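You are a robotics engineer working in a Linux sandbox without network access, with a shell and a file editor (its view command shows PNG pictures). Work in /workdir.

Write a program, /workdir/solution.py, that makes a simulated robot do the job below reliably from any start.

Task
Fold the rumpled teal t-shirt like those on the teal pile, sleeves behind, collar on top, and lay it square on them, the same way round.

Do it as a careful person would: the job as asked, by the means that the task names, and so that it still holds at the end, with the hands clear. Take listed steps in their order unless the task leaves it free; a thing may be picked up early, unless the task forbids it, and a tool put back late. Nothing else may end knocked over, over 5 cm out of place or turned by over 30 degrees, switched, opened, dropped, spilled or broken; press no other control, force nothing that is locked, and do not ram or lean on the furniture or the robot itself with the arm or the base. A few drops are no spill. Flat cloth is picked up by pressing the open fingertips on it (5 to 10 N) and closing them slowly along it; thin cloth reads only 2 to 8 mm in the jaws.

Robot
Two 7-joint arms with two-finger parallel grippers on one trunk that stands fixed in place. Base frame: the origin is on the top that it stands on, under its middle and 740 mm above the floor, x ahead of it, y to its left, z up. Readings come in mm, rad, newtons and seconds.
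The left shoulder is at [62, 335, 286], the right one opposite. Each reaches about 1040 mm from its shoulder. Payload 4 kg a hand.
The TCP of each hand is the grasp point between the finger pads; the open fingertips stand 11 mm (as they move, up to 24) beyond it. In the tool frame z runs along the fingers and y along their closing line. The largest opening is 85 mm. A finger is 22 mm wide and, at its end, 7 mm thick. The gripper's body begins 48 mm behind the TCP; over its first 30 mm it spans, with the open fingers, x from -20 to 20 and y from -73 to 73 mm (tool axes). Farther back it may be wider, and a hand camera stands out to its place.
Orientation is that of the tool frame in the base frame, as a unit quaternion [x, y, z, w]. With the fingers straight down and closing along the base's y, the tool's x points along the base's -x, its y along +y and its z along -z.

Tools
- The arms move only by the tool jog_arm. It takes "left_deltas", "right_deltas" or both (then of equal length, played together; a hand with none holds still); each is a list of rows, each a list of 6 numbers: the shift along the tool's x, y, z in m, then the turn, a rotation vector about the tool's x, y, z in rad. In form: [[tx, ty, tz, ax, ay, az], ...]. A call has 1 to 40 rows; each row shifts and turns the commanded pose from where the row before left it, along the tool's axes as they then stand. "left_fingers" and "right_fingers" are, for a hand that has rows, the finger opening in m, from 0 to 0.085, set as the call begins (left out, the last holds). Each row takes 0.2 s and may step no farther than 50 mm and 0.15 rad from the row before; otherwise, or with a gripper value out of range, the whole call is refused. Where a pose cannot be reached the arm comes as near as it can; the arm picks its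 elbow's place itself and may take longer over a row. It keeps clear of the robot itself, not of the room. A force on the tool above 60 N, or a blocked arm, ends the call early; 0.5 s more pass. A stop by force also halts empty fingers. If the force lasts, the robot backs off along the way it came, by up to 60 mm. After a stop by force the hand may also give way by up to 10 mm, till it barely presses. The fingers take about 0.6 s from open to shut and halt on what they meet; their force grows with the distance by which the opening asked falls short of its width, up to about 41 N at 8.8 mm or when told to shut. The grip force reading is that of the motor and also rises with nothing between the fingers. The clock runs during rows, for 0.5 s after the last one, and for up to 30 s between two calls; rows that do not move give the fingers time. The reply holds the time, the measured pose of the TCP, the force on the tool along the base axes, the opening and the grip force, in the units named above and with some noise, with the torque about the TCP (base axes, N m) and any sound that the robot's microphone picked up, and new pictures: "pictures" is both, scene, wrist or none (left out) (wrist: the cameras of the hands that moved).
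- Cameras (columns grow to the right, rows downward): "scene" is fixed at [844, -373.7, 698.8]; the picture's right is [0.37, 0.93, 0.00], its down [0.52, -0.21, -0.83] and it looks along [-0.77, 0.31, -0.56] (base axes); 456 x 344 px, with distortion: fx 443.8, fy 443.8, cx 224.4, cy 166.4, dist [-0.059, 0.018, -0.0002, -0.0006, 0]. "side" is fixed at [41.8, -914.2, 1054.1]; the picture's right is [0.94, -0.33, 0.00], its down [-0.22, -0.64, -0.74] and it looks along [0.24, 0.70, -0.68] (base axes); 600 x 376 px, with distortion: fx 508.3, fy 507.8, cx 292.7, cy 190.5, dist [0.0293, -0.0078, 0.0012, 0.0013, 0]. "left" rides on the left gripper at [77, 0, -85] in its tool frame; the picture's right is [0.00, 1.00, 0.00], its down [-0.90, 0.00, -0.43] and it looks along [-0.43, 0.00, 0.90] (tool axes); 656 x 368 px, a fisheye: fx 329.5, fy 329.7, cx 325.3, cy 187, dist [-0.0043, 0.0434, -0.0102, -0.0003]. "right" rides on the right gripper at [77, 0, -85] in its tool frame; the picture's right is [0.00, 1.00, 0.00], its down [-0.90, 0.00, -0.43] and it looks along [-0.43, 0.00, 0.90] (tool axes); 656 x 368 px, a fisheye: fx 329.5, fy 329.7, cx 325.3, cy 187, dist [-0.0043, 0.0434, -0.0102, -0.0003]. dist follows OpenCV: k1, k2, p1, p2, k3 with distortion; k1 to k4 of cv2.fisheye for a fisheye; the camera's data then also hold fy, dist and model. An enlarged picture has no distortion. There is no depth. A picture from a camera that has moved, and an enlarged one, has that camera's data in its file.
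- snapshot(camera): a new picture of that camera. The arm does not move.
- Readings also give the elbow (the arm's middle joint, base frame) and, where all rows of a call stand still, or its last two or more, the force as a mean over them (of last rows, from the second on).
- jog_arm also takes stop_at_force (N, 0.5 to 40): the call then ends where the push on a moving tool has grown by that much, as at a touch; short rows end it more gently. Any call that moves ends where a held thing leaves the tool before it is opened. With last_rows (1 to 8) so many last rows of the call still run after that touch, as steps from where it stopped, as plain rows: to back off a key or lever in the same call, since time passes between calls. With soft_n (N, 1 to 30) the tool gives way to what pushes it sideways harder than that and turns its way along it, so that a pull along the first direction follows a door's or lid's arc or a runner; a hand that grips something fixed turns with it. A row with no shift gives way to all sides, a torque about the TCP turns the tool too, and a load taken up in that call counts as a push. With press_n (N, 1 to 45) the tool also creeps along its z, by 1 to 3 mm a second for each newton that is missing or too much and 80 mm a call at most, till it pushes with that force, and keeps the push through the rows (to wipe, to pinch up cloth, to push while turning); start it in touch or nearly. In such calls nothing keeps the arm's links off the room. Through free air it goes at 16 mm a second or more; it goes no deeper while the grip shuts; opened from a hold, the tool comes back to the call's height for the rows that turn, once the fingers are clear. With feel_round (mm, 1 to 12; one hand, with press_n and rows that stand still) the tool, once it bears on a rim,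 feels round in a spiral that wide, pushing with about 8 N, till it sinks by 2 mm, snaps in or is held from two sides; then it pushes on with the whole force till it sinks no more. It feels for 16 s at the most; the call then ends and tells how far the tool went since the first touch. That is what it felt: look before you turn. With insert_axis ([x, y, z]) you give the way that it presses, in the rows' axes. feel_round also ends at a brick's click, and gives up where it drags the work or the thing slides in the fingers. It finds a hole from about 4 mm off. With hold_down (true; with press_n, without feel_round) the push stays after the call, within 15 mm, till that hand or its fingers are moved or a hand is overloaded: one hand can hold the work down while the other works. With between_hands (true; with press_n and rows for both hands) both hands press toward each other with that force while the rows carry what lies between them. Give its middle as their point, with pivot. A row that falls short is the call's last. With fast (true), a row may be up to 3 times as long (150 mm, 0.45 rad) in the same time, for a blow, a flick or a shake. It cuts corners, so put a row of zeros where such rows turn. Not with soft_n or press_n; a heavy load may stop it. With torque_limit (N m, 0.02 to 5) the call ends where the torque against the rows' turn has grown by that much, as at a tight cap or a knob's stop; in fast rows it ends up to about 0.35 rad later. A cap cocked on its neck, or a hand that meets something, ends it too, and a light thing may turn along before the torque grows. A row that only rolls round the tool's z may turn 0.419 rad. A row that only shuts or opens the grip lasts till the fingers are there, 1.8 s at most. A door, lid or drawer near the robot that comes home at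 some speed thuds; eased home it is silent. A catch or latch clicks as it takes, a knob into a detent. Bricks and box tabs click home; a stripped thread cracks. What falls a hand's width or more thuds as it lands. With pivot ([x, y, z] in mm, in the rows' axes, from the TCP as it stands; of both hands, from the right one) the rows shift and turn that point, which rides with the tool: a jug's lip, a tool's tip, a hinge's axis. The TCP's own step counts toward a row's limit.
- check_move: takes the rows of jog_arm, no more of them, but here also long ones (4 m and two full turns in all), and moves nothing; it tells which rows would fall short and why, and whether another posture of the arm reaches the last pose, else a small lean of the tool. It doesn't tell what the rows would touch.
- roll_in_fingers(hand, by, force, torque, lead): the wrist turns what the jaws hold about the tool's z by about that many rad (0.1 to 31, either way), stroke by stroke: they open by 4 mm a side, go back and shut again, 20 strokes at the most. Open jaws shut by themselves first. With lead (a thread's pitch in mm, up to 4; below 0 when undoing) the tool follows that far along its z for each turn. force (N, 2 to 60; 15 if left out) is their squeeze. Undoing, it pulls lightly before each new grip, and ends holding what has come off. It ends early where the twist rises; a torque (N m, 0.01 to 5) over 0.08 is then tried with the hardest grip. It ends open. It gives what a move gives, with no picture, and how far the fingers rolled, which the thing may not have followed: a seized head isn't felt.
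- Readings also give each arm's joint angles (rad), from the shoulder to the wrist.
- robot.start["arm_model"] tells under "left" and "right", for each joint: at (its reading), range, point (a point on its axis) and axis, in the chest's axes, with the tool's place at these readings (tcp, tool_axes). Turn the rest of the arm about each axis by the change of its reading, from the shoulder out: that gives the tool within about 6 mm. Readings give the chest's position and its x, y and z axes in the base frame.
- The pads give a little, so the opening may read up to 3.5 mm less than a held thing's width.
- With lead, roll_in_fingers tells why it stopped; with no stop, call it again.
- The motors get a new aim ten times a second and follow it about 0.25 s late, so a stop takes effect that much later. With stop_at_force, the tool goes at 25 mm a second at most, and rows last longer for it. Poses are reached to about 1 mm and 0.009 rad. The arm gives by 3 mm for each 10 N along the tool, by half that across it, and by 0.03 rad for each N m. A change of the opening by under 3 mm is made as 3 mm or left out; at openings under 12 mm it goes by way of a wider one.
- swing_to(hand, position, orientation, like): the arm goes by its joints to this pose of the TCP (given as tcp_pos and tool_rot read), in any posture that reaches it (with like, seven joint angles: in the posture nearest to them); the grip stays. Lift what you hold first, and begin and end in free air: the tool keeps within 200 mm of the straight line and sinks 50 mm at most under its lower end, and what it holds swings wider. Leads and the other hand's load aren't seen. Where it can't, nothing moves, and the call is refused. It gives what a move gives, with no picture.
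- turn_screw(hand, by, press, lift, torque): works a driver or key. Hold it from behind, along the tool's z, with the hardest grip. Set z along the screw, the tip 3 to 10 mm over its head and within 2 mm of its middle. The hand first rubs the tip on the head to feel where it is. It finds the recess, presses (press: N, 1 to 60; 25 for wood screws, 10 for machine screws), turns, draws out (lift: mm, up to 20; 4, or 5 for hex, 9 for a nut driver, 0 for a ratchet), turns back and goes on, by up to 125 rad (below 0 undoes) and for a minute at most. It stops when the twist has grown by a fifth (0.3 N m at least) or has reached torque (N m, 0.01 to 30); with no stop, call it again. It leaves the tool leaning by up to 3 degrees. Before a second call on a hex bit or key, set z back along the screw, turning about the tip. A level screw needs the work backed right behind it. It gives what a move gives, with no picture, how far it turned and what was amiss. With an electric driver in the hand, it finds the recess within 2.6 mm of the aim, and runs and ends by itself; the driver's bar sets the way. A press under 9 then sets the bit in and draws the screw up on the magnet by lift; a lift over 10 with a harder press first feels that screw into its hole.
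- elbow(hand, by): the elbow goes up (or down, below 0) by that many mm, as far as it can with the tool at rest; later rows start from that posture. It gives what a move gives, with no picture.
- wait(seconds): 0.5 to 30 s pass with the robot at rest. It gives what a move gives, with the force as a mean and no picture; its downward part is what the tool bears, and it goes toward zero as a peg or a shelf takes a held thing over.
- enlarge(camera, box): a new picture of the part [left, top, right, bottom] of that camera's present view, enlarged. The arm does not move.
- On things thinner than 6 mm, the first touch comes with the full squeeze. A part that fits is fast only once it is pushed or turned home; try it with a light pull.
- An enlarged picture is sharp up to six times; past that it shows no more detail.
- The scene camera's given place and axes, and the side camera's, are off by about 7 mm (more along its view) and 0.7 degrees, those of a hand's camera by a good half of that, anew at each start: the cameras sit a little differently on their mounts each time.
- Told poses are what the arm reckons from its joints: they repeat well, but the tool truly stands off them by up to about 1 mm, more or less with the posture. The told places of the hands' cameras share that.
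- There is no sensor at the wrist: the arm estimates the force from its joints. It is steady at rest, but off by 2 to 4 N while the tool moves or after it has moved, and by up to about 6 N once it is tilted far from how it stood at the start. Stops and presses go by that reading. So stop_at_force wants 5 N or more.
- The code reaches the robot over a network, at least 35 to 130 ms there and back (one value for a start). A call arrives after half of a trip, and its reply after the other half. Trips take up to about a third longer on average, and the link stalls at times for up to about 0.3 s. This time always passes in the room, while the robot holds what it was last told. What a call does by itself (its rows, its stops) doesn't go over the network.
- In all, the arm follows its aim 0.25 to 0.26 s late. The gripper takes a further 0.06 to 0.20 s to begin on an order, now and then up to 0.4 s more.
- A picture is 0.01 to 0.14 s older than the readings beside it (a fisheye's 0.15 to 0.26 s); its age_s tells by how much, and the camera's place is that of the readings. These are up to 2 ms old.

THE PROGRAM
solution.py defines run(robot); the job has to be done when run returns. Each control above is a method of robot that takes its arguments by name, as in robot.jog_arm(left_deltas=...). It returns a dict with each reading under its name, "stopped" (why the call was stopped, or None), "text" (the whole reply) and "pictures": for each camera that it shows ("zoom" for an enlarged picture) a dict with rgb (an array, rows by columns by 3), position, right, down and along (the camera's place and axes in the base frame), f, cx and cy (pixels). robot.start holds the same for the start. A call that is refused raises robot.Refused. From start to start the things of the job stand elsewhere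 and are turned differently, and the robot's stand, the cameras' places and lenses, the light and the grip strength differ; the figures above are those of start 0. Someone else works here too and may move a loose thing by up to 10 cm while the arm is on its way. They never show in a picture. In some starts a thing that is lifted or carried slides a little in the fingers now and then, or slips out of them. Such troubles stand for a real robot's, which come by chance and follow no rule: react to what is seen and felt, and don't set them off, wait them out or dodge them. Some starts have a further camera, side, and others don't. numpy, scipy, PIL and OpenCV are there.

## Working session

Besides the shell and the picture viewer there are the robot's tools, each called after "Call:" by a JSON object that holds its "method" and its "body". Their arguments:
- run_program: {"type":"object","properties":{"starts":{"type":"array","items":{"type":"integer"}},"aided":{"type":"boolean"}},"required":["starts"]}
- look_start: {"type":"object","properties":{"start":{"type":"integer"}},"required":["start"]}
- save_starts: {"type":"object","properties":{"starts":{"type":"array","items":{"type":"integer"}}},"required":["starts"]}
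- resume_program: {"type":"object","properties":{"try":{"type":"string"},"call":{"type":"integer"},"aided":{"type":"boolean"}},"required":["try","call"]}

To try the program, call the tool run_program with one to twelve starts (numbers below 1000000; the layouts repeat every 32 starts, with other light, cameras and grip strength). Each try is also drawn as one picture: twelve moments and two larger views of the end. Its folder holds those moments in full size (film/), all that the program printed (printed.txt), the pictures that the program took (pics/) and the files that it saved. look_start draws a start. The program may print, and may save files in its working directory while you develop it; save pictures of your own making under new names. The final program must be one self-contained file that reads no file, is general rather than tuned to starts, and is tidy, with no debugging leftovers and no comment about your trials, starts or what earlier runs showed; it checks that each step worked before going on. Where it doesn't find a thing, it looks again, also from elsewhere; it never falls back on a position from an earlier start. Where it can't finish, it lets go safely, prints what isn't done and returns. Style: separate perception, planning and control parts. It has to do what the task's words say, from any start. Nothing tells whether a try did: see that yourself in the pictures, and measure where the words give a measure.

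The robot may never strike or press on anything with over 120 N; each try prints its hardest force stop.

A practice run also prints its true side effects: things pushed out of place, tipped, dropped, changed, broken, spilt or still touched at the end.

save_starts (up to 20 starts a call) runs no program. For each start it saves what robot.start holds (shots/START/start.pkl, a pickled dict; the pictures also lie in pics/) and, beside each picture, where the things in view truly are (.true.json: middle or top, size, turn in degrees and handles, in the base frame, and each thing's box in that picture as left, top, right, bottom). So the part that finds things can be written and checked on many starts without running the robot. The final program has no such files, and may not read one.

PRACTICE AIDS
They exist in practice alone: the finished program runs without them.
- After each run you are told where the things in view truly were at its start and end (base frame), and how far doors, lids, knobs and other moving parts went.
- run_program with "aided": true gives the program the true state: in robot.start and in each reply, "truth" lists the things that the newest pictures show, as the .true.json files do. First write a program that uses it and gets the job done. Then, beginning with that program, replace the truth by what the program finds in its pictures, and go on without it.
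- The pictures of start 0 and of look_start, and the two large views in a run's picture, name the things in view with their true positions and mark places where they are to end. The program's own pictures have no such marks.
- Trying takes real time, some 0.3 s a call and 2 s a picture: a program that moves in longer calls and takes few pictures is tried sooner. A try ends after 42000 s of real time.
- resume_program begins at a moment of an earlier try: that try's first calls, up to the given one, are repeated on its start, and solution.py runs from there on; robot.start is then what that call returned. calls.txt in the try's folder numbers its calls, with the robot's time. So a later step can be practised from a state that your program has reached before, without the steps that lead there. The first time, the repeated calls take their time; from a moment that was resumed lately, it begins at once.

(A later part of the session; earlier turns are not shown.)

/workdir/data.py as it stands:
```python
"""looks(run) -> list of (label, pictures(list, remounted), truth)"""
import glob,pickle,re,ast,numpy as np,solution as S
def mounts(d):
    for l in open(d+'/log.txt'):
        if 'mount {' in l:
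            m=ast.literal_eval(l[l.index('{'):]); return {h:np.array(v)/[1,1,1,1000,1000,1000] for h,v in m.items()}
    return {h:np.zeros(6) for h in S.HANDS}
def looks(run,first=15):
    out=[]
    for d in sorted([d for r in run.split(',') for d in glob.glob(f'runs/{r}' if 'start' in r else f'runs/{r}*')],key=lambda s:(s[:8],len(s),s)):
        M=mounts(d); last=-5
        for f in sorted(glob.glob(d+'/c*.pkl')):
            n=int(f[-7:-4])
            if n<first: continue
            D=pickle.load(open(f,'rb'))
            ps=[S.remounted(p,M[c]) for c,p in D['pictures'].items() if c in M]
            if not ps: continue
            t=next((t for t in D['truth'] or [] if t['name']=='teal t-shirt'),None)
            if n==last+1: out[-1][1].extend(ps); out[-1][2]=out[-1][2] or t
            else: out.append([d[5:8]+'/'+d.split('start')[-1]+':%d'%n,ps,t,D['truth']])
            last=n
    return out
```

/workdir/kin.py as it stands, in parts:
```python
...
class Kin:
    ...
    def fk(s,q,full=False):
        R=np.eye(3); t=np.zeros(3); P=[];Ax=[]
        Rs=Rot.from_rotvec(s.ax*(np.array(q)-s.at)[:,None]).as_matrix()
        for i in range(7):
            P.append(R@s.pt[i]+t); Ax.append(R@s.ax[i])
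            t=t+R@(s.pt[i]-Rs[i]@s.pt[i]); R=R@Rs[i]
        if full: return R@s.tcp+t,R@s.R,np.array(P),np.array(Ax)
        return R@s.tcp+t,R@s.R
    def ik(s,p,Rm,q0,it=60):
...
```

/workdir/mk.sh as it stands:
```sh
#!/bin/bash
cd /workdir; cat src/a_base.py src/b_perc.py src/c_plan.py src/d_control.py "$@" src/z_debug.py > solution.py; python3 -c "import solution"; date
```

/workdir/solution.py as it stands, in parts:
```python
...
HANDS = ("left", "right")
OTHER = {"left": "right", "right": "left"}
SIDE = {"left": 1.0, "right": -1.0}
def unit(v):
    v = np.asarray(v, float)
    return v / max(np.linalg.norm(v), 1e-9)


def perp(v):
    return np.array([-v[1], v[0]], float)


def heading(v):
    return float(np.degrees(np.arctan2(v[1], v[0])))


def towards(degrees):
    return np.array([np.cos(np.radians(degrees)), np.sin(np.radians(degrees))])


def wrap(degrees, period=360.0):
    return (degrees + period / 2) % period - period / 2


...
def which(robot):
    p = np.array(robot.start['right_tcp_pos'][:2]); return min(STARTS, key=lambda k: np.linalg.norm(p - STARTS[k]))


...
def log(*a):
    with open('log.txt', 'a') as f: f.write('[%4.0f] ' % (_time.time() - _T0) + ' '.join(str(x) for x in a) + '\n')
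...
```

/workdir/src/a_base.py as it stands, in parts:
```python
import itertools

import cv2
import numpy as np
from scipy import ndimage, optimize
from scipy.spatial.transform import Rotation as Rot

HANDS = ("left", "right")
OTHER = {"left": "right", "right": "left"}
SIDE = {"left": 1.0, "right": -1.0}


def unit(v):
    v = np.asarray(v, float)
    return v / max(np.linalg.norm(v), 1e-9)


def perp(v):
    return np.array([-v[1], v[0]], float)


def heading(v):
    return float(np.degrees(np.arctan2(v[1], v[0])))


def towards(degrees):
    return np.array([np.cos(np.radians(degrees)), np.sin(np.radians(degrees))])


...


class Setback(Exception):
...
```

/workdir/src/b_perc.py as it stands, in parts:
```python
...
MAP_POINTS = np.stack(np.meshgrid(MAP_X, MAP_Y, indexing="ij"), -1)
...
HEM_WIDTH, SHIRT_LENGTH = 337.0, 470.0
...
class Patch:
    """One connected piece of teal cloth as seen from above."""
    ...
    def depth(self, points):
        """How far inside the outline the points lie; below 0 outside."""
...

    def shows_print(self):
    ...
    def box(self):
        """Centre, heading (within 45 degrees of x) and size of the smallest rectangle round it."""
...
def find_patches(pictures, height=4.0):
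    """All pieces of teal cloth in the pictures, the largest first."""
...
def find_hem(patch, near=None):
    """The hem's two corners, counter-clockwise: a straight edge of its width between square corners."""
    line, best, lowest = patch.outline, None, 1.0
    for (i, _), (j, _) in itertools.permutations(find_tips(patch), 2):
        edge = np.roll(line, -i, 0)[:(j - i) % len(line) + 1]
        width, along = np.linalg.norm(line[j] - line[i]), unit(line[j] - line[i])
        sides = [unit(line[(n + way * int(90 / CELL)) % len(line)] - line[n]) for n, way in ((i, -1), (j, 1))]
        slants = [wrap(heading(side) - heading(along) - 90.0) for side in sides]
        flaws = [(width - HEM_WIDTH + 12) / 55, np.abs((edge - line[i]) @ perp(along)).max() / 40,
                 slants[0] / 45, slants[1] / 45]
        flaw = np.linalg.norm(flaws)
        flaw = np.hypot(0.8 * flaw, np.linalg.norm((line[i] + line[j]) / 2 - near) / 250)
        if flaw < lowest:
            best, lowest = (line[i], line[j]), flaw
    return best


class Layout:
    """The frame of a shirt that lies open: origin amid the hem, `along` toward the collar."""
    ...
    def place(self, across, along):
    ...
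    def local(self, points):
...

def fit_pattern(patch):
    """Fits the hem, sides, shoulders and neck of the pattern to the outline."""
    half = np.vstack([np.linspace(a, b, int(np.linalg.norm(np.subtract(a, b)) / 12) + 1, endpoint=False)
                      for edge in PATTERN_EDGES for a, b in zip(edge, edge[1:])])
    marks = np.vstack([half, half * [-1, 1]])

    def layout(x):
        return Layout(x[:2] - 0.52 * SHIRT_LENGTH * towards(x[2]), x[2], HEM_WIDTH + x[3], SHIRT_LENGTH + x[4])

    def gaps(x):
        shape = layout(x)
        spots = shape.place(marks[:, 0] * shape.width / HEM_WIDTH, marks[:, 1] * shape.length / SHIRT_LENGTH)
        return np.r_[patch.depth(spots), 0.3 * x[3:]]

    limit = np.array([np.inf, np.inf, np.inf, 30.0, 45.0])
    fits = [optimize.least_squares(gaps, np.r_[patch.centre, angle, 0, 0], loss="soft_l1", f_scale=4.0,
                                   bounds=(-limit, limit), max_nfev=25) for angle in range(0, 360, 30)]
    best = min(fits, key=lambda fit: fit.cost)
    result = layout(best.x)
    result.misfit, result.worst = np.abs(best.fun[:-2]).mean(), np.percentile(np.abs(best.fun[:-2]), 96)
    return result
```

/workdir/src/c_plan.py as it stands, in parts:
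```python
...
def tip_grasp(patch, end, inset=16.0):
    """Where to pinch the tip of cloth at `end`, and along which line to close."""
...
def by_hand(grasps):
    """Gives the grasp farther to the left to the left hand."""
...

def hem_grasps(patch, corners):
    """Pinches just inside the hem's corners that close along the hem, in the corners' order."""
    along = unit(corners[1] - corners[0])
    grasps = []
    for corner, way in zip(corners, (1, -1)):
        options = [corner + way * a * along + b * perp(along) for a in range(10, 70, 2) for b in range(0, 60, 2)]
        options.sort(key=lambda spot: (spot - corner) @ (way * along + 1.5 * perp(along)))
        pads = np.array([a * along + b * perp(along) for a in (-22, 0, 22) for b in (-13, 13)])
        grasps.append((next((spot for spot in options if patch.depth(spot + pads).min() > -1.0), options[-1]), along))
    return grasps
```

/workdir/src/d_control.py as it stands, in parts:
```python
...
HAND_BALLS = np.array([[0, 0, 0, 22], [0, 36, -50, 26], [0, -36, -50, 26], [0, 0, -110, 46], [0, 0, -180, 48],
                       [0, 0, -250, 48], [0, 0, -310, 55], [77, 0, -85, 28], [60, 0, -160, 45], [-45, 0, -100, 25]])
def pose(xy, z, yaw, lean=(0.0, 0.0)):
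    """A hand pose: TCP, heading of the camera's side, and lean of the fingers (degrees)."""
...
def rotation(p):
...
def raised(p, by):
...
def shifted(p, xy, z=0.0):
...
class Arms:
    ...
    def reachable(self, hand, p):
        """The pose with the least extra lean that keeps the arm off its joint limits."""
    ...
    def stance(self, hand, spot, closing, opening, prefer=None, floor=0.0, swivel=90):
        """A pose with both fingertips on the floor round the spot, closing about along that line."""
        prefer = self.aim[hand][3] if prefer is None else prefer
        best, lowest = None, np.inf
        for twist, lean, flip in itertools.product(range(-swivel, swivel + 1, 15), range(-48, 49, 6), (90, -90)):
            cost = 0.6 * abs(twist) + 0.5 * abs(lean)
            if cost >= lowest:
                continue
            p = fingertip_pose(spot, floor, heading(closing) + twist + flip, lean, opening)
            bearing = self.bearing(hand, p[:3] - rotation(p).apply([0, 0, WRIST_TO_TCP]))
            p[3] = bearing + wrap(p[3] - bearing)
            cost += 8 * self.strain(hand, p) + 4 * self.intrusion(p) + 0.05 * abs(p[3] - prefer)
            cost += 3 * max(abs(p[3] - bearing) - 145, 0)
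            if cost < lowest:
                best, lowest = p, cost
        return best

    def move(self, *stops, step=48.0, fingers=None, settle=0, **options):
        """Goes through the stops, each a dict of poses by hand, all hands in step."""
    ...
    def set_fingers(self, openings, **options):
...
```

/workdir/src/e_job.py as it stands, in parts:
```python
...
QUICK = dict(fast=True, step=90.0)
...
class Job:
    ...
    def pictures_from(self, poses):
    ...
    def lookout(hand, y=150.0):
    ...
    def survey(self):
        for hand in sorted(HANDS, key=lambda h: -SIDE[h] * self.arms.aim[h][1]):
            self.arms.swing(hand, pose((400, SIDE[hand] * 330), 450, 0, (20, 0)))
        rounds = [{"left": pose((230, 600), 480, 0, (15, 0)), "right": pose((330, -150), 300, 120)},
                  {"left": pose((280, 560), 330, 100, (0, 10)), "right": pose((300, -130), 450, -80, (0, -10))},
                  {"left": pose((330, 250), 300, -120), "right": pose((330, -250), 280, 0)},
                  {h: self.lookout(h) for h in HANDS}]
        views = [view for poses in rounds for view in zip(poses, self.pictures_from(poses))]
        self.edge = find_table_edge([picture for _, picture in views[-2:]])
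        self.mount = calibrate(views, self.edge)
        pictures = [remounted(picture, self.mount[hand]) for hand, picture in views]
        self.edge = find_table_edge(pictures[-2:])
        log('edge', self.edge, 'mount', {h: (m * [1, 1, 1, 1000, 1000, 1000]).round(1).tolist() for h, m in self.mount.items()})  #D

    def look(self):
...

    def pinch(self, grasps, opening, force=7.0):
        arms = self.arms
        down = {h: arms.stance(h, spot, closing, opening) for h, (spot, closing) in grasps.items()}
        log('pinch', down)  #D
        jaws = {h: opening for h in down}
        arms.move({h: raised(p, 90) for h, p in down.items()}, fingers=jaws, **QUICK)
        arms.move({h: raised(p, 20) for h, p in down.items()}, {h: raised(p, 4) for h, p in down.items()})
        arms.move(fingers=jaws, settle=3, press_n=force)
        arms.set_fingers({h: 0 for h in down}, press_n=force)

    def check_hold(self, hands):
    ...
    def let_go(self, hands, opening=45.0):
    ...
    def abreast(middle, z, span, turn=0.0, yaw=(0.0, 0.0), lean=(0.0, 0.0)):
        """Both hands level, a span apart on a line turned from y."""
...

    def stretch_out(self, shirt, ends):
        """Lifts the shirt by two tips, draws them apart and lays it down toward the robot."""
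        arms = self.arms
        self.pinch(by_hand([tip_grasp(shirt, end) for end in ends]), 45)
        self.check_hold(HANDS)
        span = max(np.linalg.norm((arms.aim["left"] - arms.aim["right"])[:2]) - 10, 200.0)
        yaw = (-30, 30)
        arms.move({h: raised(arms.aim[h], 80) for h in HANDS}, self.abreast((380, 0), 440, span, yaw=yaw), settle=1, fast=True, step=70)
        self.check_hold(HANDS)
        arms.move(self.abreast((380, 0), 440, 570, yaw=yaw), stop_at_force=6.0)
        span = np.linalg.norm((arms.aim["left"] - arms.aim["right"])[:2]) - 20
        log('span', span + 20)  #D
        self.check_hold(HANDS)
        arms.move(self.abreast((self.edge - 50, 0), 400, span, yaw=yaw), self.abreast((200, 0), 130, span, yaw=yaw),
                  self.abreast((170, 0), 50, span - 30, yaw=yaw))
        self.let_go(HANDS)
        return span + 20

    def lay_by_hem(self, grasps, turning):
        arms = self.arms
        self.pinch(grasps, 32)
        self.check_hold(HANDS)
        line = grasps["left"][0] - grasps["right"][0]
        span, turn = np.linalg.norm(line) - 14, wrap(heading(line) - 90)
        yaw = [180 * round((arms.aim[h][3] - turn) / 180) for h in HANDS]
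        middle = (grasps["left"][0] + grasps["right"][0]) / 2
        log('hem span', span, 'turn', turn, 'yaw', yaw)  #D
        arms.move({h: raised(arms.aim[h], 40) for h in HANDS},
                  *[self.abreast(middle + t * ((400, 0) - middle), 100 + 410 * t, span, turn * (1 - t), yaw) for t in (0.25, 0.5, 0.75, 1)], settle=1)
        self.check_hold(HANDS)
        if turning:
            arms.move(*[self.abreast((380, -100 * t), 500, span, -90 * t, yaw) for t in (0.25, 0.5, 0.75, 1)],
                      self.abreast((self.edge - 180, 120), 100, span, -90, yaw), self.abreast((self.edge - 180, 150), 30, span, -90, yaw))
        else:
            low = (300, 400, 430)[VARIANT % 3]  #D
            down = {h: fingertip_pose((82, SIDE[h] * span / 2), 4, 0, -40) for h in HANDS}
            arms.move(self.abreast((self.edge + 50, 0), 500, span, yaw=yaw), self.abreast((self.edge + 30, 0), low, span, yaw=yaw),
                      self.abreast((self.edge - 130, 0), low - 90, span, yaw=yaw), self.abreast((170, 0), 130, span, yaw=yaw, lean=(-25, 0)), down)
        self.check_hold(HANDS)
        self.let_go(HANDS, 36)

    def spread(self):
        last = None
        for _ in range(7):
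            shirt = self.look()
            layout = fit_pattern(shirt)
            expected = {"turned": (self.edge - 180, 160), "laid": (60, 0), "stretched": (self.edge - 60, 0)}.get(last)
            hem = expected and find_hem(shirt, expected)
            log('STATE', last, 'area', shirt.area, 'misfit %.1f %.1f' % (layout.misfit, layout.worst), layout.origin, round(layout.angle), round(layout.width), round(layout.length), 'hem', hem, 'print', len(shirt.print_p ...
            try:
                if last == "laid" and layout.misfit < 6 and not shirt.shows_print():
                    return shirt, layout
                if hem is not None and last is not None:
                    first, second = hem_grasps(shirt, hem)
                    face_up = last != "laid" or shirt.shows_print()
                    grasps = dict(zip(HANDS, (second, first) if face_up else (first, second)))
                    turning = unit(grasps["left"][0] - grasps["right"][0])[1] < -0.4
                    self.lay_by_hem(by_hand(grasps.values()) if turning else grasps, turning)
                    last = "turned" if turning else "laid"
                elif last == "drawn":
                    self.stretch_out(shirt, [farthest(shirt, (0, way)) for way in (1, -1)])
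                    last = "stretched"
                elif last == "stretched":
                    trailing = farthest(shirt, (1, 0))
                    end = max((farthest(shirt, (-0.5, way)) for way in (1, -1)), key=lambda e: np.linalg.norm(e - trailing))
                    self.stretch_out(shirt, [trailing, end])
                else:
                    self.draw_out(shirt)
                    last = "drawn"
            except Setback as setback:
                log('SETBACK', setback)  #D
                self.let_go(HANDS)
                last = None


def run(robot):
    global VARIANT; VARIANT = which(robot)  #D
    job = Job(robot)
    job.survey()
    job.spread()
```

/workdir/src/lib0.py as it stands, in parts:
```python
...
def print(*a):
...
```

```bash
cd /workdir && mkdir -p old && cp -r src old/src_009 && python3 - <<'EOF'
import re
p='src/b_perc.py'; s=open(p).read()
s=s.replace('''        flaws = [(width - HEM_WIDTH + 12) / 55, np.abs((edge - line[i]) @ perp(along)).max() / 40,
                 slants[0] / 45, slants[1] / 45]''','''        flaws = [max(width - HEM_WIDTH, (HEM_WIDTH - 20 - width) / 4, 0) / 20,
                 np.abs((edge - line[i]) @ perp(along)).max() / 40, slants[0] / 45, slants[1] / 45]''')
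s=s.replace('''def fit_pattern(patch):
    """Fits the hem, sides, shoulders and neck of the pattern to the outline."""''','''def fit_pattern(patch, folded=(), angles=range(0, 360, 30)):
    """Fits the hem, sides, shoulders and neck of the pattern to the outline, less the folded sides."""''')
s=s.replace('''    marks = np.vstack([half, half * [-1, 1]])
''','''    marks = np.vstack([half, half * [-1, 1]])
    for side in folded:
        marks = marks[side * marks[:, 0] < 85]
''')
s=s.replace("for angle in range(0, 360, 30)]\n    best","for angle in angles]\n    best")
s+='''

def find_pile(picture, height=58.0):
    """Centre, heading and size of the pile of folded shirts."""
    piles = [patch for patch in find_patches([picture], height) if patch.centre[1] > 400]
    return piles[0].box() if piles else None
'''
open(p,'w').write(s)

p='src/c_plan.py'; s=open(p).read()
s=s[:s.index('def hem_grasps')]+'''def edge_point(patch, inside, out):
    """Where a line from a point inside the cloth leaves it."""
    line = np.asarray(inside) + np.outer(np.arange(0.0, 300.0), out)
    return line[np.argmax(patch.depth(line) < 0)]


def edge_grasp(edge, out, bite, opening):
    """A pinch across an edge, with the inner pad that far inside it."""
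    return edge + (opening / 2 - bite) * out, out


def corner_grasp(patch, corner, out, bite, opening):
    near = patch.outline[np.linalg.norm(patch.outline - corner, axis=1) < 40]
    reach = near @ out
    return edge_grasp(near[reach > reach.max() - 2.5].mean(0) + out, out, bite, opening)
'''
open(p,'w').write(s)

p='src/d_control.py'; s=open(p).read()
s=s.replace("cost += 3 * max(abs(p[3] - bearing) - 145, 0)","cost += 3 * max(abs(p[3] - bearing) - 160, 0)")
open(p,'w').write(s)

p='src/e_job.py'; s=open(p).read()
s=s.replace("""        log('edge', self.edge,""","""        self.pile = find_pile(pictures[0])
        log('pile', self.pile)  #D
        log('edge', self.edge,""")
s=s.replace('''    def pinch(self, grasps, opening, force=7.0):
        arms = self.arms
        down = {h: arms.stance(h, spot, closing, opening) for h, (spot, closing) in grasps.items()}
''','''    def pinch(self, grasps, opening, force=7.0, prefer=None, swivel=90):
        arms = self.arms
        down = {h: arms.stance(h, spot, closing, opening, (prefer or {}).get(h), swivel=swivel) for h, (spot, closing) in grasps.items()}
''')
s=s.replace('''        self.pinch(by_hand([tip_grasp(shirt, end) for end in ends]), 45)
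''','''        if VARIANT % 2:
            self.pinch(by_hand([tip_grasp(shirt, end, 11) for end in ends]), 32)
        else:
            grasps = [tip_grasp(shirt, end, 0) for end in ends]
            self.pinch(by_hand([edge_grasp(end, -perp(closing), 22, 32) for end, closing in grasps]), 32)
''')
a=s.index('    def lay_by_hem'); b=s.index('    def spread')
s=s[:a]+'''    def peek(self):  #D
        self.robot.snapshot(camera="scene")  #D

    def lay_by_hem(self, shirt, corners, face_up):
        arms = self.arms
        along = unit(corners[1] - corners[0])
        kind = VARIANT % 3
        if kind == 1:
            grasps = [edge_grasp(edge_point(shirt, c + way * 14 * along + 50 * perp(along), -perp(along)), -perp(along), 20, 32) for c, way in zip(corners, (1, -1))]
        else:
            grasps = [corner_grasp(shirt, c, unit(-perp(along) - way * along), (20, 0, 27)[kind], 32) for c, way in zip(corners, (1, -1))]
        grasps = dict(zip(HANDS, grasps[::-1] if face_up else grasps))
        turning = unit(grasps["left"][0] - grasps["right"][0])[1] < -0.4
        if turning:
            grasps = by_hand(grasps.values())
        line = grasps["left"][0] - grasps["right"][0]
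        span, turn = np.linalg.norm(line) - (2 if kind == 1 else 12), wrap(heading(line) - 90)
        outward = wrap(heading(-perp(along)) - turn)
        yaw = [-90, 90]
        self.pinch(grasps, 32, prefer={h: turn - SIDE[h] * 90 for h in HANDS}, swivel=30)
        self.check_hold(HANDS)
        middle = (grasps["left"][0] + grasps["right"][0]) / 2
        log('hem span', span, 'turn', turn, 'outward', outward)  #D
        arms.move({h: raised(arms.aim[h], 40) for h in HANDS},
                  *[self.abreast(middle + t * ((400, 0) - middle), 100 + 410 * t, span, turn * (1 - t), yaw) for t in (0.25, 0.5, 0.75, 1)], settle=1)
        self.check_hold(HANDS)
        arms.move(self.abreast((400, 0), 510, 345, yaw=yaw), stop_at_force=5.0)
        span = np.linalg.norm((arms.aim["left"] - arms.aim["right"])[:2]) - 10
        log('taut span', span + 10)  #D
        self.peek()  #D
        self.check_hold(HANDS)
        if turning:
            arms.move(*[self.abreast((380, -100 * t), 500, span, -90 * t, yaw) for t in (0.25, 0.5, 0.75, 1)],
                      self.abreast((self.edge - 180, 120), 100, span, -90, yaw), self.abreast((self.edge - 180, 150), 30, span, -90, yaw))
            self.let_go(HANDS, 36)
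        else:
            low = (250, 330)[VARIANT // 2 % 2]
            floor = (12, 30)[VARIANT // 6 % 2]
            down = {h: pose((88, SIDE[h] * span / 2), floor + 20, -SIDE[h] * 90, (-30, 0)) for h in HANDS}
            arms.move(self.abreast((self.edge + 60, 0), 500, span, yaw=yaw), self.abreast((self.edge + 50, 0), low, span, yaw=yaw),
                      self.abreast((self.edge - 130, 0), low - 90, span, yaw=yaw), self.abreast((170, 0), 100, span, yaw=yaw, lean=(-20, 0)), down)
            self.check_hold(HANDS)
            arms.set_fingers({h: 28 for h in HANDS})
            arms.move({h: shifted(down[h], (-25, 0), 3) for h in HANDS}, {h: shifted(down[h], (-10, 0), 100) for h in HANDS})
        return turning

'''+s[b:]
s=s.replace('''                    first, second = hem_grasps(shirt, hem)
                    face_up = last != "laid" or shirt.shows_print()
                    grasps = dict(zip(HANDS, (second, first) if face_up else (first, second)))
                    turning = unit(grasps["left"][0] - grasps["right"][0])[1] < -0.4
                    self.lay_by_hem(by_hand(grasps.values()) if turning else grasps, turning)
''','''                    turning = self.lay_by_hem(shirt, hem, last == "stretched" or shirt.shows_print())
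''')
s=s.replace('''                    self.stretch_out(shirt, [trailing, end])
''','''                    self.stretch_out(shirt, [trailing, end])
                    last = "restretched"
''')
s=s.replace('''"stretched": (self.edge - 60, 0)}''','''"stretched": (self.edge - 60, 0), "restretched": (360, 110)}''')
s=s.replace("for _ in range(7):","for _ in range(6):")
s=s[:s.index('def run(robot)')].rstrip()+'''

    # ---- folding

    def carry_over(self, grasps, opening, crease, across, tilt=30.0, floor=20.0, rise=0.7):
        """Turns the pinched edges over the crease; `across` points from the crease to them."""
        arms, paths, away = self.arms, {}, {}
        for hand, (spot, out) in grasps.items():
            start, held = arms.aim[hand], spot - out * opening / 2
            radius = (held - crease) @ across
            goal = held - (2 * radius - 8) * across
            mirrored = out - 2 * (out @ across) * across
            yaw = start[3] + wrap(heading(-mirrored) - heading(out))
            ends = [pose(goal - 24 * np.sin(np.radians(lean)), floor + 20, yaw, lean) for lean in (tilt * across - (back, 0) for back in range(0, 41, 5))]
            end = min(ends, key=arms.intrusion)
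            paths[hand] = [raised(start + (end - start) * (1 - np.cos(a)) / 2, rise * radius * np.sin(a)) for a in np.radians(np.arange(20, 181, 20))]
            away[hand] = shifted(end, 22 * mirrored, 3)
        arms.move(*[dict(zip(paths, stop)) for stop in zip(*paths.values())])
        self.peek()  #D
        arms.set_fingers({h: 28 for h in grasps})
        arms.move(away, {h: raised(p, 100) for h, p in away.items()})

    def fold_side(self, hand, shirt, layout):
        s = SIDE[hand]
        across = s * layout.across
        if VARIANT % 2:
            corner = corner_grasp(shirt, layout.place(s * layout.width / 2, 0), unit(across - layout.along), 24, 32)
        else:
            corner = edge_grasp(edge_point(shirt, layout.place(s * 100, 26), across), across, 20, 32)
        upper = shirt.outline[np.abs(layout.local(shirt.outline)[:, 1] - (layout.length - 140)) < 25]
        tip = upper[(upper @ across).argmax()]
        sleeve = edge_grasp(tip, across, 22, 32)
        grasps = {hand: sleeve, OTHER[hand]: corner}
        self.arms.move({hand: pose((400, s * 250), 300, 0), OTHER[hand]: pose((200, -s * 40), 300, 0)}, **QUICK)
        self.pinch(grasps, 32, prefer={hand: 0, OTHER[hand]: 0}, swivel=15)
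        self.carry_over(grasps, 32, layout.place(s * 104, 0), across, tilt=25)
        self.arms.move({hand: pose((400, s * 200), 300, 0), OTHER[hand]: pose((200, -s * 100), 300, 0)}, **QUICK)

    def fold_half(self, shirt, layout):
        grasps = {h: edge_grasp(edge_point(shirt, layout.place(SIDE[h] * 78, 60), -layout.along), -layout.along, 26, 36) for h in HANDS}
        self.pinch(grasps, 36, prefer={"left": 90, "right": -90}, swivel=0)
        self.carry_over(grasps, 36, layout.place(0, 228), -layout.along, tilt=35, floor=28, rise=(0.45, 0.7)[VARIANT % 2])

    def transfer(self, shirt):
        arms, hand = self.arms, "left"
        centre, angle, size = shirt.box()
        out = -towards(angle)
        bite = (24, 32)[VARIANT % 2]
        arms.move({"right": self.lookout("right", 400)}, **QUICK)
        self.pinch({hand: edge_grasp(edge_point(shirt, centre, out), out, bite, 44)}, 44, prefer={hand: 90}, swivel=0)
        start = arms.aim[hand]
        (px, py), _, _ = self.pile
        arms.move({hand: shifted(start, (20, 0), 80)}, {hand: shifted(start, (60, 0), 200)}, {hand: pose((380, 0), 330, 90)}, settle=2)
        self.peek()  #D
        arms.move({hand: pose((380, py - 100), 345, 90)}, {hand: pose((px - 130, py), 345, 90, (-25, 0))}, settle=3)
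        self.peek()  #D
        arms.move({hand: pose((px - 150, py), 300, 90, (-25, 0))}, {hand: pose((px - 150, py), 260, 90, (-25, 0))}, {hand: pose((px - 20, py), 200, 90, (-35, 0))},
                  {hand: pose((px + 110, py), 105, 90, (-45, 0))}, step=30)
        self.peek()  #D
        arms.set_fingers({hand: 36})
        arms.move({hand: shifted(arms.aim[hand], (35, 0), 5)}, {hand: shifted(arms.aim[hand], (40, 0), 100)})
        self.pictures_from({hand: pose((px - 30, py), 380, 0, (15, 0))})
        self.pictures_from({hand: pose((px + 30, py - 230), 150, 90, (0, 35))})


def run(robot):
    global VARIANT; VARIANT = which(robot)  #D
    job = Job(robot)
    job.survey()
    found = job.spread()
    if not found:
        return
    shirt, layout = found
    job.fold_side("left", shirt, layout)
    shirt = job.look(); layout = fit_pattern(shirt, [1], [0]); log('LAYOUT', layout.origin, layout.angle, layout.width, layout.length, layout.misfit)
    job.fold_side("right", shirt, layout)
    shirt = job.look(); layout = fit_pattern(shirt, [1, -1], [0]); log('LAYOUT', layout.origin, layout.angle, layout.width, layout.length, layout.misfit, shirt.box())
    centre, angle, size = shirt.box()
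    job.fold_half(shirt, Layout(centre - size[0] / 2 * towards(angle), angle))
    shirt = job.look(); log('BOX', shirt.box())
    job.transfer(shirt)
'''
open(p,'w').write(s)
EOF
./mk.sh src/e_job.py
cat > fake.py <<'EOF'
"""Kinematic stand-in: checks that the rows are legal and reachable."""
import numpy as np, pickle, solution as S
from scipy.spatial.transform import Rotation as Rot
from kin import Kin, d as START
class Fake:
    class Refused(Exception): pass
    def __init__(s):
        s.start=dict(START); s.st=dict(START); s.K={h:Kin(h) for h in S.HANDS}; s.q={h:np.array(START[h+'_joint angles']) for h in S.HANDS}; s.n=0; s.t=0
        s.st['stopped']=None; s.st['text']=''
    def put(s,h,p):
        b=np.radians(S.heading(p[:2]-[62,S.SIDE[h]*335]))
        best=min((s.K[h].ik(p[:3],S.rotation(p).as_matrix(),[sg*b,0.5,0,1.5,0,1.2,0],200) for sg in(1,-1)),key=lambda r:r[1]*100+abs(r[0][2])+abs(r[0][4]))
        s.q[h]=best[0]; s.st[h+'_tcp_pos']=p[:3].copy(); s.st[h+'_tool_rot']=S.rotation(p).as_quat(); s.start=dict(s.st)
    def snapshot(s,camera): return {'pictures':{camera:START['pictures'].get(camera)}}
    def links(s,h):
        a,B,P,_=s.K[h].fk(s.q[h],True)
        pts=[np.c_[np.linspace(P[1],P[3],8),np.full(8,46)],np.c_[np.linspace(P[3],P[5],7),np.full(7,44)],np.c_[a+S.HAND_BALLS[:,:3]@B.T,S.HAND_BALLS[:,3]]]
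        return np.vstack(pts)
    def jog_arm(s,**k):
        s.n+=1; bad={}; gap=1e9; pole=1e9
        hs=[h for h in S.HANDS if h+'_deltas' in k]; m=3 if k.get('fast') else 1
        rows=len(k[hs[0]+'_deltas']); s.t+=0.2*rows+0.6
        for i in range(rows):
            for h in hs:
                r=np.array(k[h+'_deltas'][i]); assert np.linalg.norm(r[:3])<=0.05*m and np.linalg.norm(r[3:])<=0.15*m,r
                R=Rot.from_quat(s.st[h+'_tool_rot']); p=s.st[h+'_tcp_pos']+R.apply(r[:3]*1000); R=R*Rot.from_rotvec(r[3:])
                s.st[h+'_tcp_pos']=p; s.st[h+'_tool_rot']=R.as_quat()
                s.q[h],e=s.K[h].ik(p,R.as_matrix(),s.q[h])
                if e>0.01: bad.setdefault(h,[]).append((i,p.round().tolist(),round(e,2)))
            A,B=s.links('left'),s.links('right')
            gap=min(gap,(np.linalg.norm(A[:,None,:3]-B[None,:,:3],axis=-1)-A[:,None,3]-B[None,:,3]).min())
            C=np.vstack([A,B]); pole=min(pole,(np.linalg.norm(C[:,:2]-[-20,0],axis=1)-35-C[:,3]).min())
        for h in hs:
            if h+'_fingers' in k: s.st[h+'_grip_width']=max(k[h+'_fingers']*1000,3)
        print(s.n,'rows',rows,*[f"{h[0]} {s.st[h+'_tcp_pos'].round()} q{np.degrees(s.q[h]).round().astype(int)}" for h in hs],'gap %.0f pole %.0f'%(gap,pole),{h:(len(b),b[0],b[-1]) for h,b in bad.items()} or '')
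        return dict(s.st)
S.log=lambda *a:None
def job(v=0,pile=(245,720)):
    f=Fake()
    for h in S.HANDS: f.put(h,S.Job.lookout(h))
    S.VARIANT=v; j=S.Job(f); j.edge=480.; j.pile=(np.array(pile,float),0,np.array([244,215.])); return j
EOF
cat > /tmp/t3.py <<'EOF'
import sys; sys.path.insert(0,'/workdir')
from data import *
from solution import *
import fake
L={n:ps for n,ps,t,_ in looks('009_start0,009_start3,009_start6,009_start9,009_start4',36)}
P=lambda n:[p for p in find_patches(L[n]) if p.centre[1]<400][0]
for n in('3:51','6:51','9:51','4:51'): print(n,find_hem(P('009/'+n),(360,110)))
j=fake.job(0); sh=P('009/0:39'); j.lay_by_hem(sh,find_hem(sh,(420,0)),True)
print('sideways'); j=fake.job(0); sh=P('009/3:51'); j.lay_by_hem(sh,find_hem(sh,(360,110)),False)
sh=P('009/0:50'); lay=fit_pattern(sh)
for v in (0,1):
  print('side',v); j=fake.job(v); j.fold_side(HANDS[v],sh,lay)
def rect(x0,x1):
    m=(MAP_POINTS[...,0]>x0)&(MAP_POINTS[...,0]<x1)&(abs(MAP_POINTS[...,1])<107); return Patch(m,m)
print('half'); j=fake.job(1); j.fold_half(rect(62,530),Layout((62,0),0))
for y in(520,720):
  print('transfer'); j=fake.job(1,(245,y)); j.transfer(rect(290,530))
EOF
python3 /tmp/t3.py
```

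```text
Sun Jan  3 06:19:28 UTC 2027
3:51 (array([379.2, 233.5]), array([102.3, 210.4]))
6:51 None
9:51 (array([406.7, 209.7]), array([133.6, 202.8]))
4:51 (array([ 447.2, -120. ]), array([423.9, 195.8]))
1 rows 6 l [432. 144. 113.] q[ 37  29  15 109 -11  43  29] r [ 430. -172.  113.] q[ 36  28  18 112 -13  42  34] gap 142 pole 176 
2 rows 3 l [432. 144.  27.] q[ 34  39  11 113 -15  29  33] r [ 430. -172.   27.] q[ 32  38  13 115 -18  28  38] gap 142 pole 238 
3 rows 3 l [432. 144.  27.] q[ 34  39  11 113 -15  29  33] r [ 430. -172.   27.] q[ 32  38  13 115 -18  28  38] gap 142 pole 242 
4 rows 1 l [432. 144.  27.] q[ 34  39  11 113 -15  29  33] r [ 430. -172.   27.] q[ 32  38  13 115 -18  28  38] gap 142 pole 242 
5 rows 18 l [400. 152. 510.] q[ 31   8   5  61  -1 106  63] r [ 400. -152.  510.] q[ 33   8   8  61  -1 106  64] gap 95 pole 239 
6 rows 1 l [400. 172. 510.] q[ 29   7   6  62  -1 105  66] r [ 400. -172.  510.] q[ 32   7   9  62  -1 105  67] gap 143 pole 252 
7 rows 21 l [ 88. 167.  32.] q[ 36  40 -11 142 -28  26  72] r [  88. -168.   32.] q[ 38  40  -8 142 -30  27  74] gap 104 pole 109 
8 rows 1 l [ 88. 167.  32.] q[ 36  40 -11 142 -28  26  72] r [  88. -168.   32.] q[ 38  40  -8 142 -30  27  74] gap 104 pole 109 
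9 rows 4 l [ 78. 167. 132.] q[ 37  16  -8 141 -25  48  67] r [  78. -168.  132.] q[ 39  16  -4 141 -26  48  68] gap 74 pole 81 
sideways
1 rows 7 l [378. 230. 113.] q[ 37  22  26 124 -16  37  40] r [107. 210. 113.] q[ 73  44 -21  81  17  58 -48] gap -12 pole 63 
2 rows 3 l [378. 230.  27.] q[ 29  34  16 128 -26  20  49] r [107. 210.  27.] q[ 74  51 -19  85  20  47 -51] gap -8 pole 84 
3 rows 3 l [378. 230.  27.] q[ 29  34  16 128 -26  20  49] r [107. 210.  27.] q[ 74  51 -19  85  20  47 -51] gap 3 pole 89 
4 rows 1 l [378. 230.  27.] q[ 29  34  16 128 -26  20  49] r [107. 210.  27.] q[ 74  51 -19  85  20  47 -51] gap 3 pole 89 
5 rows 30 l [400. 130. 510.] q[ 32   8   2  61  -1 103  60] r [ 400. -130.  510.] q[ 19   9 -15  60   3 103  57] gap -8 pole 85 
6 rows 1 l [400. 173. 510.] q[ 28   7   4  62  -1 105  66] r [ 400. -173.  510.] q[ 14   7 -13  62   2 105  64] gap 143 pole 255 
7 rows 21 l [ 88. 168.  32.] q[ 35  40 -12 142 -26  26  70] r [  88. -168.   32.] q[ 28  42 -23 141 -11  24  53] gap 104 pole 109 
8 rows 1 l [ 88. 168.  32.] q[ 35  40 -12 142 -26  26  70] r [  88. -168.   32.] q[ 28  42 -23 141 -11  24  53] gap 104 pole 109 
9 rows 4 l [ 78. 168. 132.] q[ 35  17 -10 141 -25  47  66] r [  78. -168.  132.] q[ 19  19 -30 141 -18  45  57] gap 74 pole 81 
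side 0
1 rows 4 l [400. 250. 300.] q[ 40   7  31 102  -4  73  -8] r [200. -40. 300.] q[ 57   3  -7 105   0  72 -65] gap 179 pole 120 
2 rows 4 l [380. 180. 113.] q[ 43  24  24 121 -15  38  -9] r [ 74. 145. 113.] q[ 80  36 -12  96  10  49 -96] gap 47 pole 35 
3 rows 3 l [380. 180.  27.] q[ 36  35  16 125 -24  23  -1] r [ 74. 145.  27.] q[ 82  44 -10 100  12  37 -98] gap 53 pole 38 
4 rows 3 l [380. 180.  27.] q[ 36  35  16 125 -24  23  -1] r [ 74. 145.  27.] q[ 82  44 -10 100  12  37 -98] gap 60 pole 40 
5 rows 1 l [380. 180.  27.] q[ 36  35  16 125 -24  23  -1] r [ 74. 145.  27.] q[ 82  44 -10 100  12  37 -98] gap 60 pole 40 
6 rows 9 l [380.  33.  40.] q[ 72  54  33  89 -10  62 -40] r [84. 67. 40.] q[ 29  52 -45 132   9  -3 -67] gap -23 pole 43 
7 rows 1 l [380.  33.  40.] q[ 72  54  33  89 -10  62 -40] r [84. 67. 40.] q[ 29  52 -45 132   9  -3 -67] gap -23 pole 47 
8 rows 4 l [380.  11. 143.] q[ 74  46  35  81  -7  77 -41] r [ 84.  45. 143.] q[ 14  38 -64 131   5  15 -71] gap -23 pole 45 
9 rows 3 l [400. 200. 300.] q[ 56  10  42  99  -7  73 -13] r [ 200. -100.  300.] q[ -35   13 -105  110   13   74  -75] gap 66 pole 72 
side 1
1 rows 4 l [200.  40. 300.] q[ 57   3  -7 105   0  72 -65] r [ 400. -250.  300.] q[ 40   7  31 102  -4  73  -9] gap 179 pole 120 
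2 rows 4 l [  58. -148.  113.] q[ 78  37 -19  96  15  50 -58] r [ 381. -206.  113.] q[ 40  23  25 122 -15  38  -5] gap 55 pole 34 
3 rows 3 l [  58. -148.   27.] q[ 80  45 -16  99  18  38 -61] r [ 381. -206.   27.] q[ 33  35  16 126 -25  22   4] gap 59 pole 37 
4 rows 3 l [  58. -148.   27.] q[ 80  45 -16  99  18  38 -61] r [ 381. -206.   27.] q[ 33  35  16 126 -25  22   4] gap 68 pole 41 
5 rows 1 l [  58. -148.   27.] q[ 80  45 -16  99  18  38 -61] r [ 381. -206.   27.] q[ 33  35  16 126 -25  22   4] gap 68 pole 41 
6 rows 19 l [ 81. -79.  40.] q[ 26  56 -47 128 -23   3 -78] r [381. -25.  40.] q[ 72  54  33  87 -11  64 -40] gap -40 pole 43 
7 rows 1 l [ 81. -79.  40.] q[ 26  56 -47 128 -23   3 -78] r [381. -25.  40.] q[ 72  54  33  87 -11  64 -40] gap -40 pole 44 
8 rows 4 l [ 65. -63. 143.] q[ 21  37 -54 129 -29  17 -84] r [381.  -3. 143.] q[ 74  47  36  79  -8  78 -41] gap -45 pole 25 
9 rows 4 l [200. 100. 300.] q[  6  -5 -48 111  -4  72 -52] r [ 400. -200.  300.] q[ 56  10  42  99  -7  73 -12] gap 38 pole 59 
half
1 rows 6 l [ 70.  76. 114.] q[ 75  18 -15 131   7  38  -6] r [ 70. -76. 114.] q[ 75  18 -15 131   7  38  -6] gap -90 pole 10 
2 rows 3 l [70. 76. 28.] q[ 81  32  -8 136  15  18 -13] r [ 70. -76.  28.] q[ 81  32  -8 136  15  18 -13] gap -90 pole 10 
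3 rows 3 l [70. 76. 28.] q[ 81  32  -8 136  15  18 -13] r [ 70. -76.  28.] q[ 81  32  -8 136  15  18 -13] gap -90 pole 10 
4 rows 1 l [70. 76. 28.] q[ 81  32  -8 136  15  18 -13] r [ 70. -76.  28.] q[ 81  32  -8 136  15  18 -13] gap -90 pole 10 
5 rows 18 l [498.  78.  48.] q[ 18  68 -13  51  -3  94  65] r [498. -78.  48.] q[ 18  68 -13  51  -3  94  65] gap -89 pole 18 
6 rows 1 l [498.  78.  48.] q[ 18  68 -13  51  -3  94  65] r [498. -78.  48.] q[ 18  68 -13  51  -3  94  65] gap -54 pole 264 
7 rows 4 l [520.  78. 151.] q[ 17  61 -13  45  -4 103  64] r [520. -78. 151.] q[ 17  61 -13  45  -4 103  64] gap -54 pole 264 
transfer
1 rows 3 r [ 245. -400.  550.] q[ 54 -33  18  82  25 111 -23] gap 259 pole 140 
2 rows 6 l [300.  -0. 112.] q[  51   28   -3  110    2   42 -146] gap 308 pole 144 
3 rows 3 l [300.  -0.  26.] q[  52   39   -2  114    3   27 -147] gap 310 pole 191 
4 rows 3 l [300.  -0.  26.] q[  52   39   -2  114    3   27 -147] gap 310 pole 191 
5 rows 1 l [300.  -0.  26.] q[  52   39   -2  114    3   27 -147] gap 310 pole 191 
6 rows 10 l [380.   0. 330.] q[  43   21   -4   77    1   83 -137] gap 309 pole 196 
7 rows 18 l [115. 520. 345.] q[ -8  -7  33 111  20  95 -51] gap 358 pole 230 
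8 rows 15 l [355. 520. 105.] q[ -5  53  27  85   0  86 -60] gap 577 pole 248 
9 rows 1 l [355. 520. 105.] q[ -5  53  27  85   0  86 -60] gap 577 pole 263 
10 rows 3 l [395. 520. 205.] q[ -5  49  28  72   1 103 -58] gap 577 pole 263 
11 rows 9 l [215. 520. 380.] q[-21 -20  30 108  -2  80  51] gap 572 pole 208 
12 rows 8 l [275. 290. 150.] q[ -86  -45 -101  128  -13   53  -95] gap 363 pole -27 
transfer
1 rows 3 r [ 245. -400.  550.] q[ 54 -33  18  82  25 111 -23] gap 259 pole 140 
2 rows 6 l [300.  -0. 112.] q[  51   28   -3  110    2   42 -146] gap 308 pole 144 
3 rows 3 l [300.  -0.  26.] q[  52   39   -2  114    3   27 -147] gap 310 pole 191 
4 rows 3 l [300.  -0.  26.] q[  52   39   -2  114    3   27 -147] gap 310 pole 191 
5 rows 1 l [300.  -0.  26.] q[  52   39   -2  114    3   27 -147] gap 310 pole 191 
6 rows 10 l [380.   0. 330.] q[  43   21   -4   77    1   83 -137] gap 309 pole 196 
7 rows 22 l [115. 720. 345.] q[-35  20  42  85  11  86 -15] gap 359 pole 230 
8 rows 15 l [355. 720. 105.] q[-24  65  34  58   1  94 -41] gap 576 pole 262 
9 rows 1 l [355. 720. 105.] q[-24  65  34  58   1  94 -41] gap 576 pole 263 
10 rows 3 l [395. 720. 205.] q[-22  58  36  50   3 103 -40] gap 576 pole 263 
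11 rows 9 l [215. 720. 380.] q[-66  11  17  83 -18  85  84] gap 573 pole 259 
12 rows 8 l [275. 490. 150.] q[ -22   16  -27  139   54   50 -138] gap 574 pole 234 
```

```bash
cd /workdir && python3 - <<'EOF'
p='src/e_job.py'; s=open(p).read()
s=s.replace("def stretch_out(self, shirt, ends):","def stretch_out(self, shirt, ends, y=0.0):")
s=s.replace("""self.abreast((self.edge - 50, 0), 400, span, yaw=yaw), self.abreast((200, 0), 130, span, yaw=yaw),
                  self.abreast((170, 0), 50, span - 30, yaw=yaw))""","""self.abreast((self.edge - 50, y), 400, span, yaw=yaw), self.abreast((200, y), 130, span, yaw=yaw),
                  self.abreast((170, y), 50, span - 30, yaw=yaw))""")
s=s.replace("self.stretch_out(shirt, [trailing, end])","self.stretch_out(shirt, [trailing, end], 90 * np.sign(end[1] - trailing[1]))")
s=s.replace('"restretched": (360, 110)','"restretched": (330, 60)')
s=s.replace("""        self.pinch(grasps, 36, prefer={"left": 90, "right": -90}, swivel=0)""","""        grasps = {h: (spot, towards(heading(out) - SIDE[h] * 22)) for h, (spot, out) in grasps.items()}
        self.pinch(grasps, 36, prefer={"left": 900, "right": -900}, swivel=0)""")
s=s.replace("pose((px + 30, py - 230), 150, 90, (0, 35))","pose((px + 160, py), 170, 0, (-25, 0))")
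s=s.replace("across, tilt=25)","across, tilt=18)")
open(p,'w').write(s)
EOF
./mk.sh src/e_job.py; python3 /tmp/t3.py | grep -A9 -E '^half|^side 1' | cut -c1-200
```

```text
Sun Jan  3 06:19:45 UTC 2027
side 1
1 rows 4 l [200.  40. 300.] q[ 57   3  -7 105   0  72 -65] r [ 400. -250.  300.] q[ 40   7  31 102  -4  73  -9] gap 179 pole 120 
2 rows 4 l [  58. -148.  113.] q[ 78  37 -19  96  15  50 -58] r [ 381. -206.  113.] q[ 40  23  25 122 -15  38  -5] gap 55 pole 34 
3 rows 3 l [  58. -148.   27.] q[ 80  45 -16  99  18  38 -61] r [ 381. -206.   27.] q[ 33  35  16 126 -25  22   4] gap 59 pole 37 
4 rows 3 l [  58. -148.   27.] q[ 80  45 -16  99  18  38 -61] r [ 381. -206.   27.] q[ 33  35  16 126 -25  22   4] gap 68 pole 41 
5 rows 1 l [  58. -148.   27.] q[ 80  45 -16  99  18  38 -61] r [ 381. -206.   27.] q[ 33  35  16 126 -25  22   4] gap 68 pole 41 
6 rows 19 l [ 79. -81.  40.] q[ 39  47 -36 124 -27  10 -83] r [381. -28.  40.] q[ 70  50  31  94 -13  55 -37] gap -25 pole 42 
7 rows 1 l [ 79. -81.  40.] q[ 39  47 -36 124 -27  10 -83] r [381. -28.  40.] q[ 70  50  31  94 -13  55 -37] gap -25 pole 42 
8 rows 4 l [ 64. -66. 143.] q[ 38  28 -38 124 -29  27 -90] r [381.  -6. 143.] q[ 72  42  34  85 -10  71 -39] gap -26 pole 22 
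9 rows 4 l [200. 100. 300.] q[ 26  -4 -30 111  -2  72 -55] r [ 400. -200.  300.] q[ 55  10  41  99  -7  73 -13] gap 49 pole 54 
half
1 rows 6 l [ 70.  78. 113.] q[  61   16  -31  136   16   31 -173] r [ 70. -78. 113.] q[  61   16  -31  136   16   31 -173] gap 23 pole 22 
2 rows 3 l [70. 78. 27.] q[  82   31   -7  140   19   11 -175] r [ 70. -78.  27.] q[  82   31   -7  140   19   11 -175] gap 16 pole 20 
3 rows 3 l [70. 78. 27.] q[  82   31   -7  140   19   11 -175] r [ 70. -78.  27.] q[  82   31   -7  140   19   11 -175] gap 16 pole 20 
4 rows 1 l [70. 78. 27.] q[  82   31   -7  140   19   11 -175] r [ 70. -78.  27.] q[  82   31   -7  140   19   11 -175] gap 16 pole 20 
5 rows 18 l [499.  71.  48.] q[  20   68   -8   49   -7   95 -136] r [499. -71.  48.] q[  20   68   -8   49   -7   95 -136] gap 5 pole 27 
6 rows 1 l [499.  71.  48.] q[  20   68   -8   49   -7   95 -136] r [499. -71.  48.] q[  20   68   -8   49   -7   95 -136] gap 9 pole 262 
7 rows 4 l [519.  79. 151.] q[  18   60   -8   46   -7  103 -136] r [519. -79. 151.] q[  18   60   -8   46   -7  103 -136] gap 26 pole 263 
transfer
1 rows 3 r [ 245. -400.  550.] q[ 54 -33  18  82  25 111 -23] gap 259 pole 140 
```

```bash
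cd /workdir && sed -i 's/SIDE\[h\] \* 22))/SIDE[h] * 33))/' src/e_job.py && ./mk.sh src/e_job.py
```

```text
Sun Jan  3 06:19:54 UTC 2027
```

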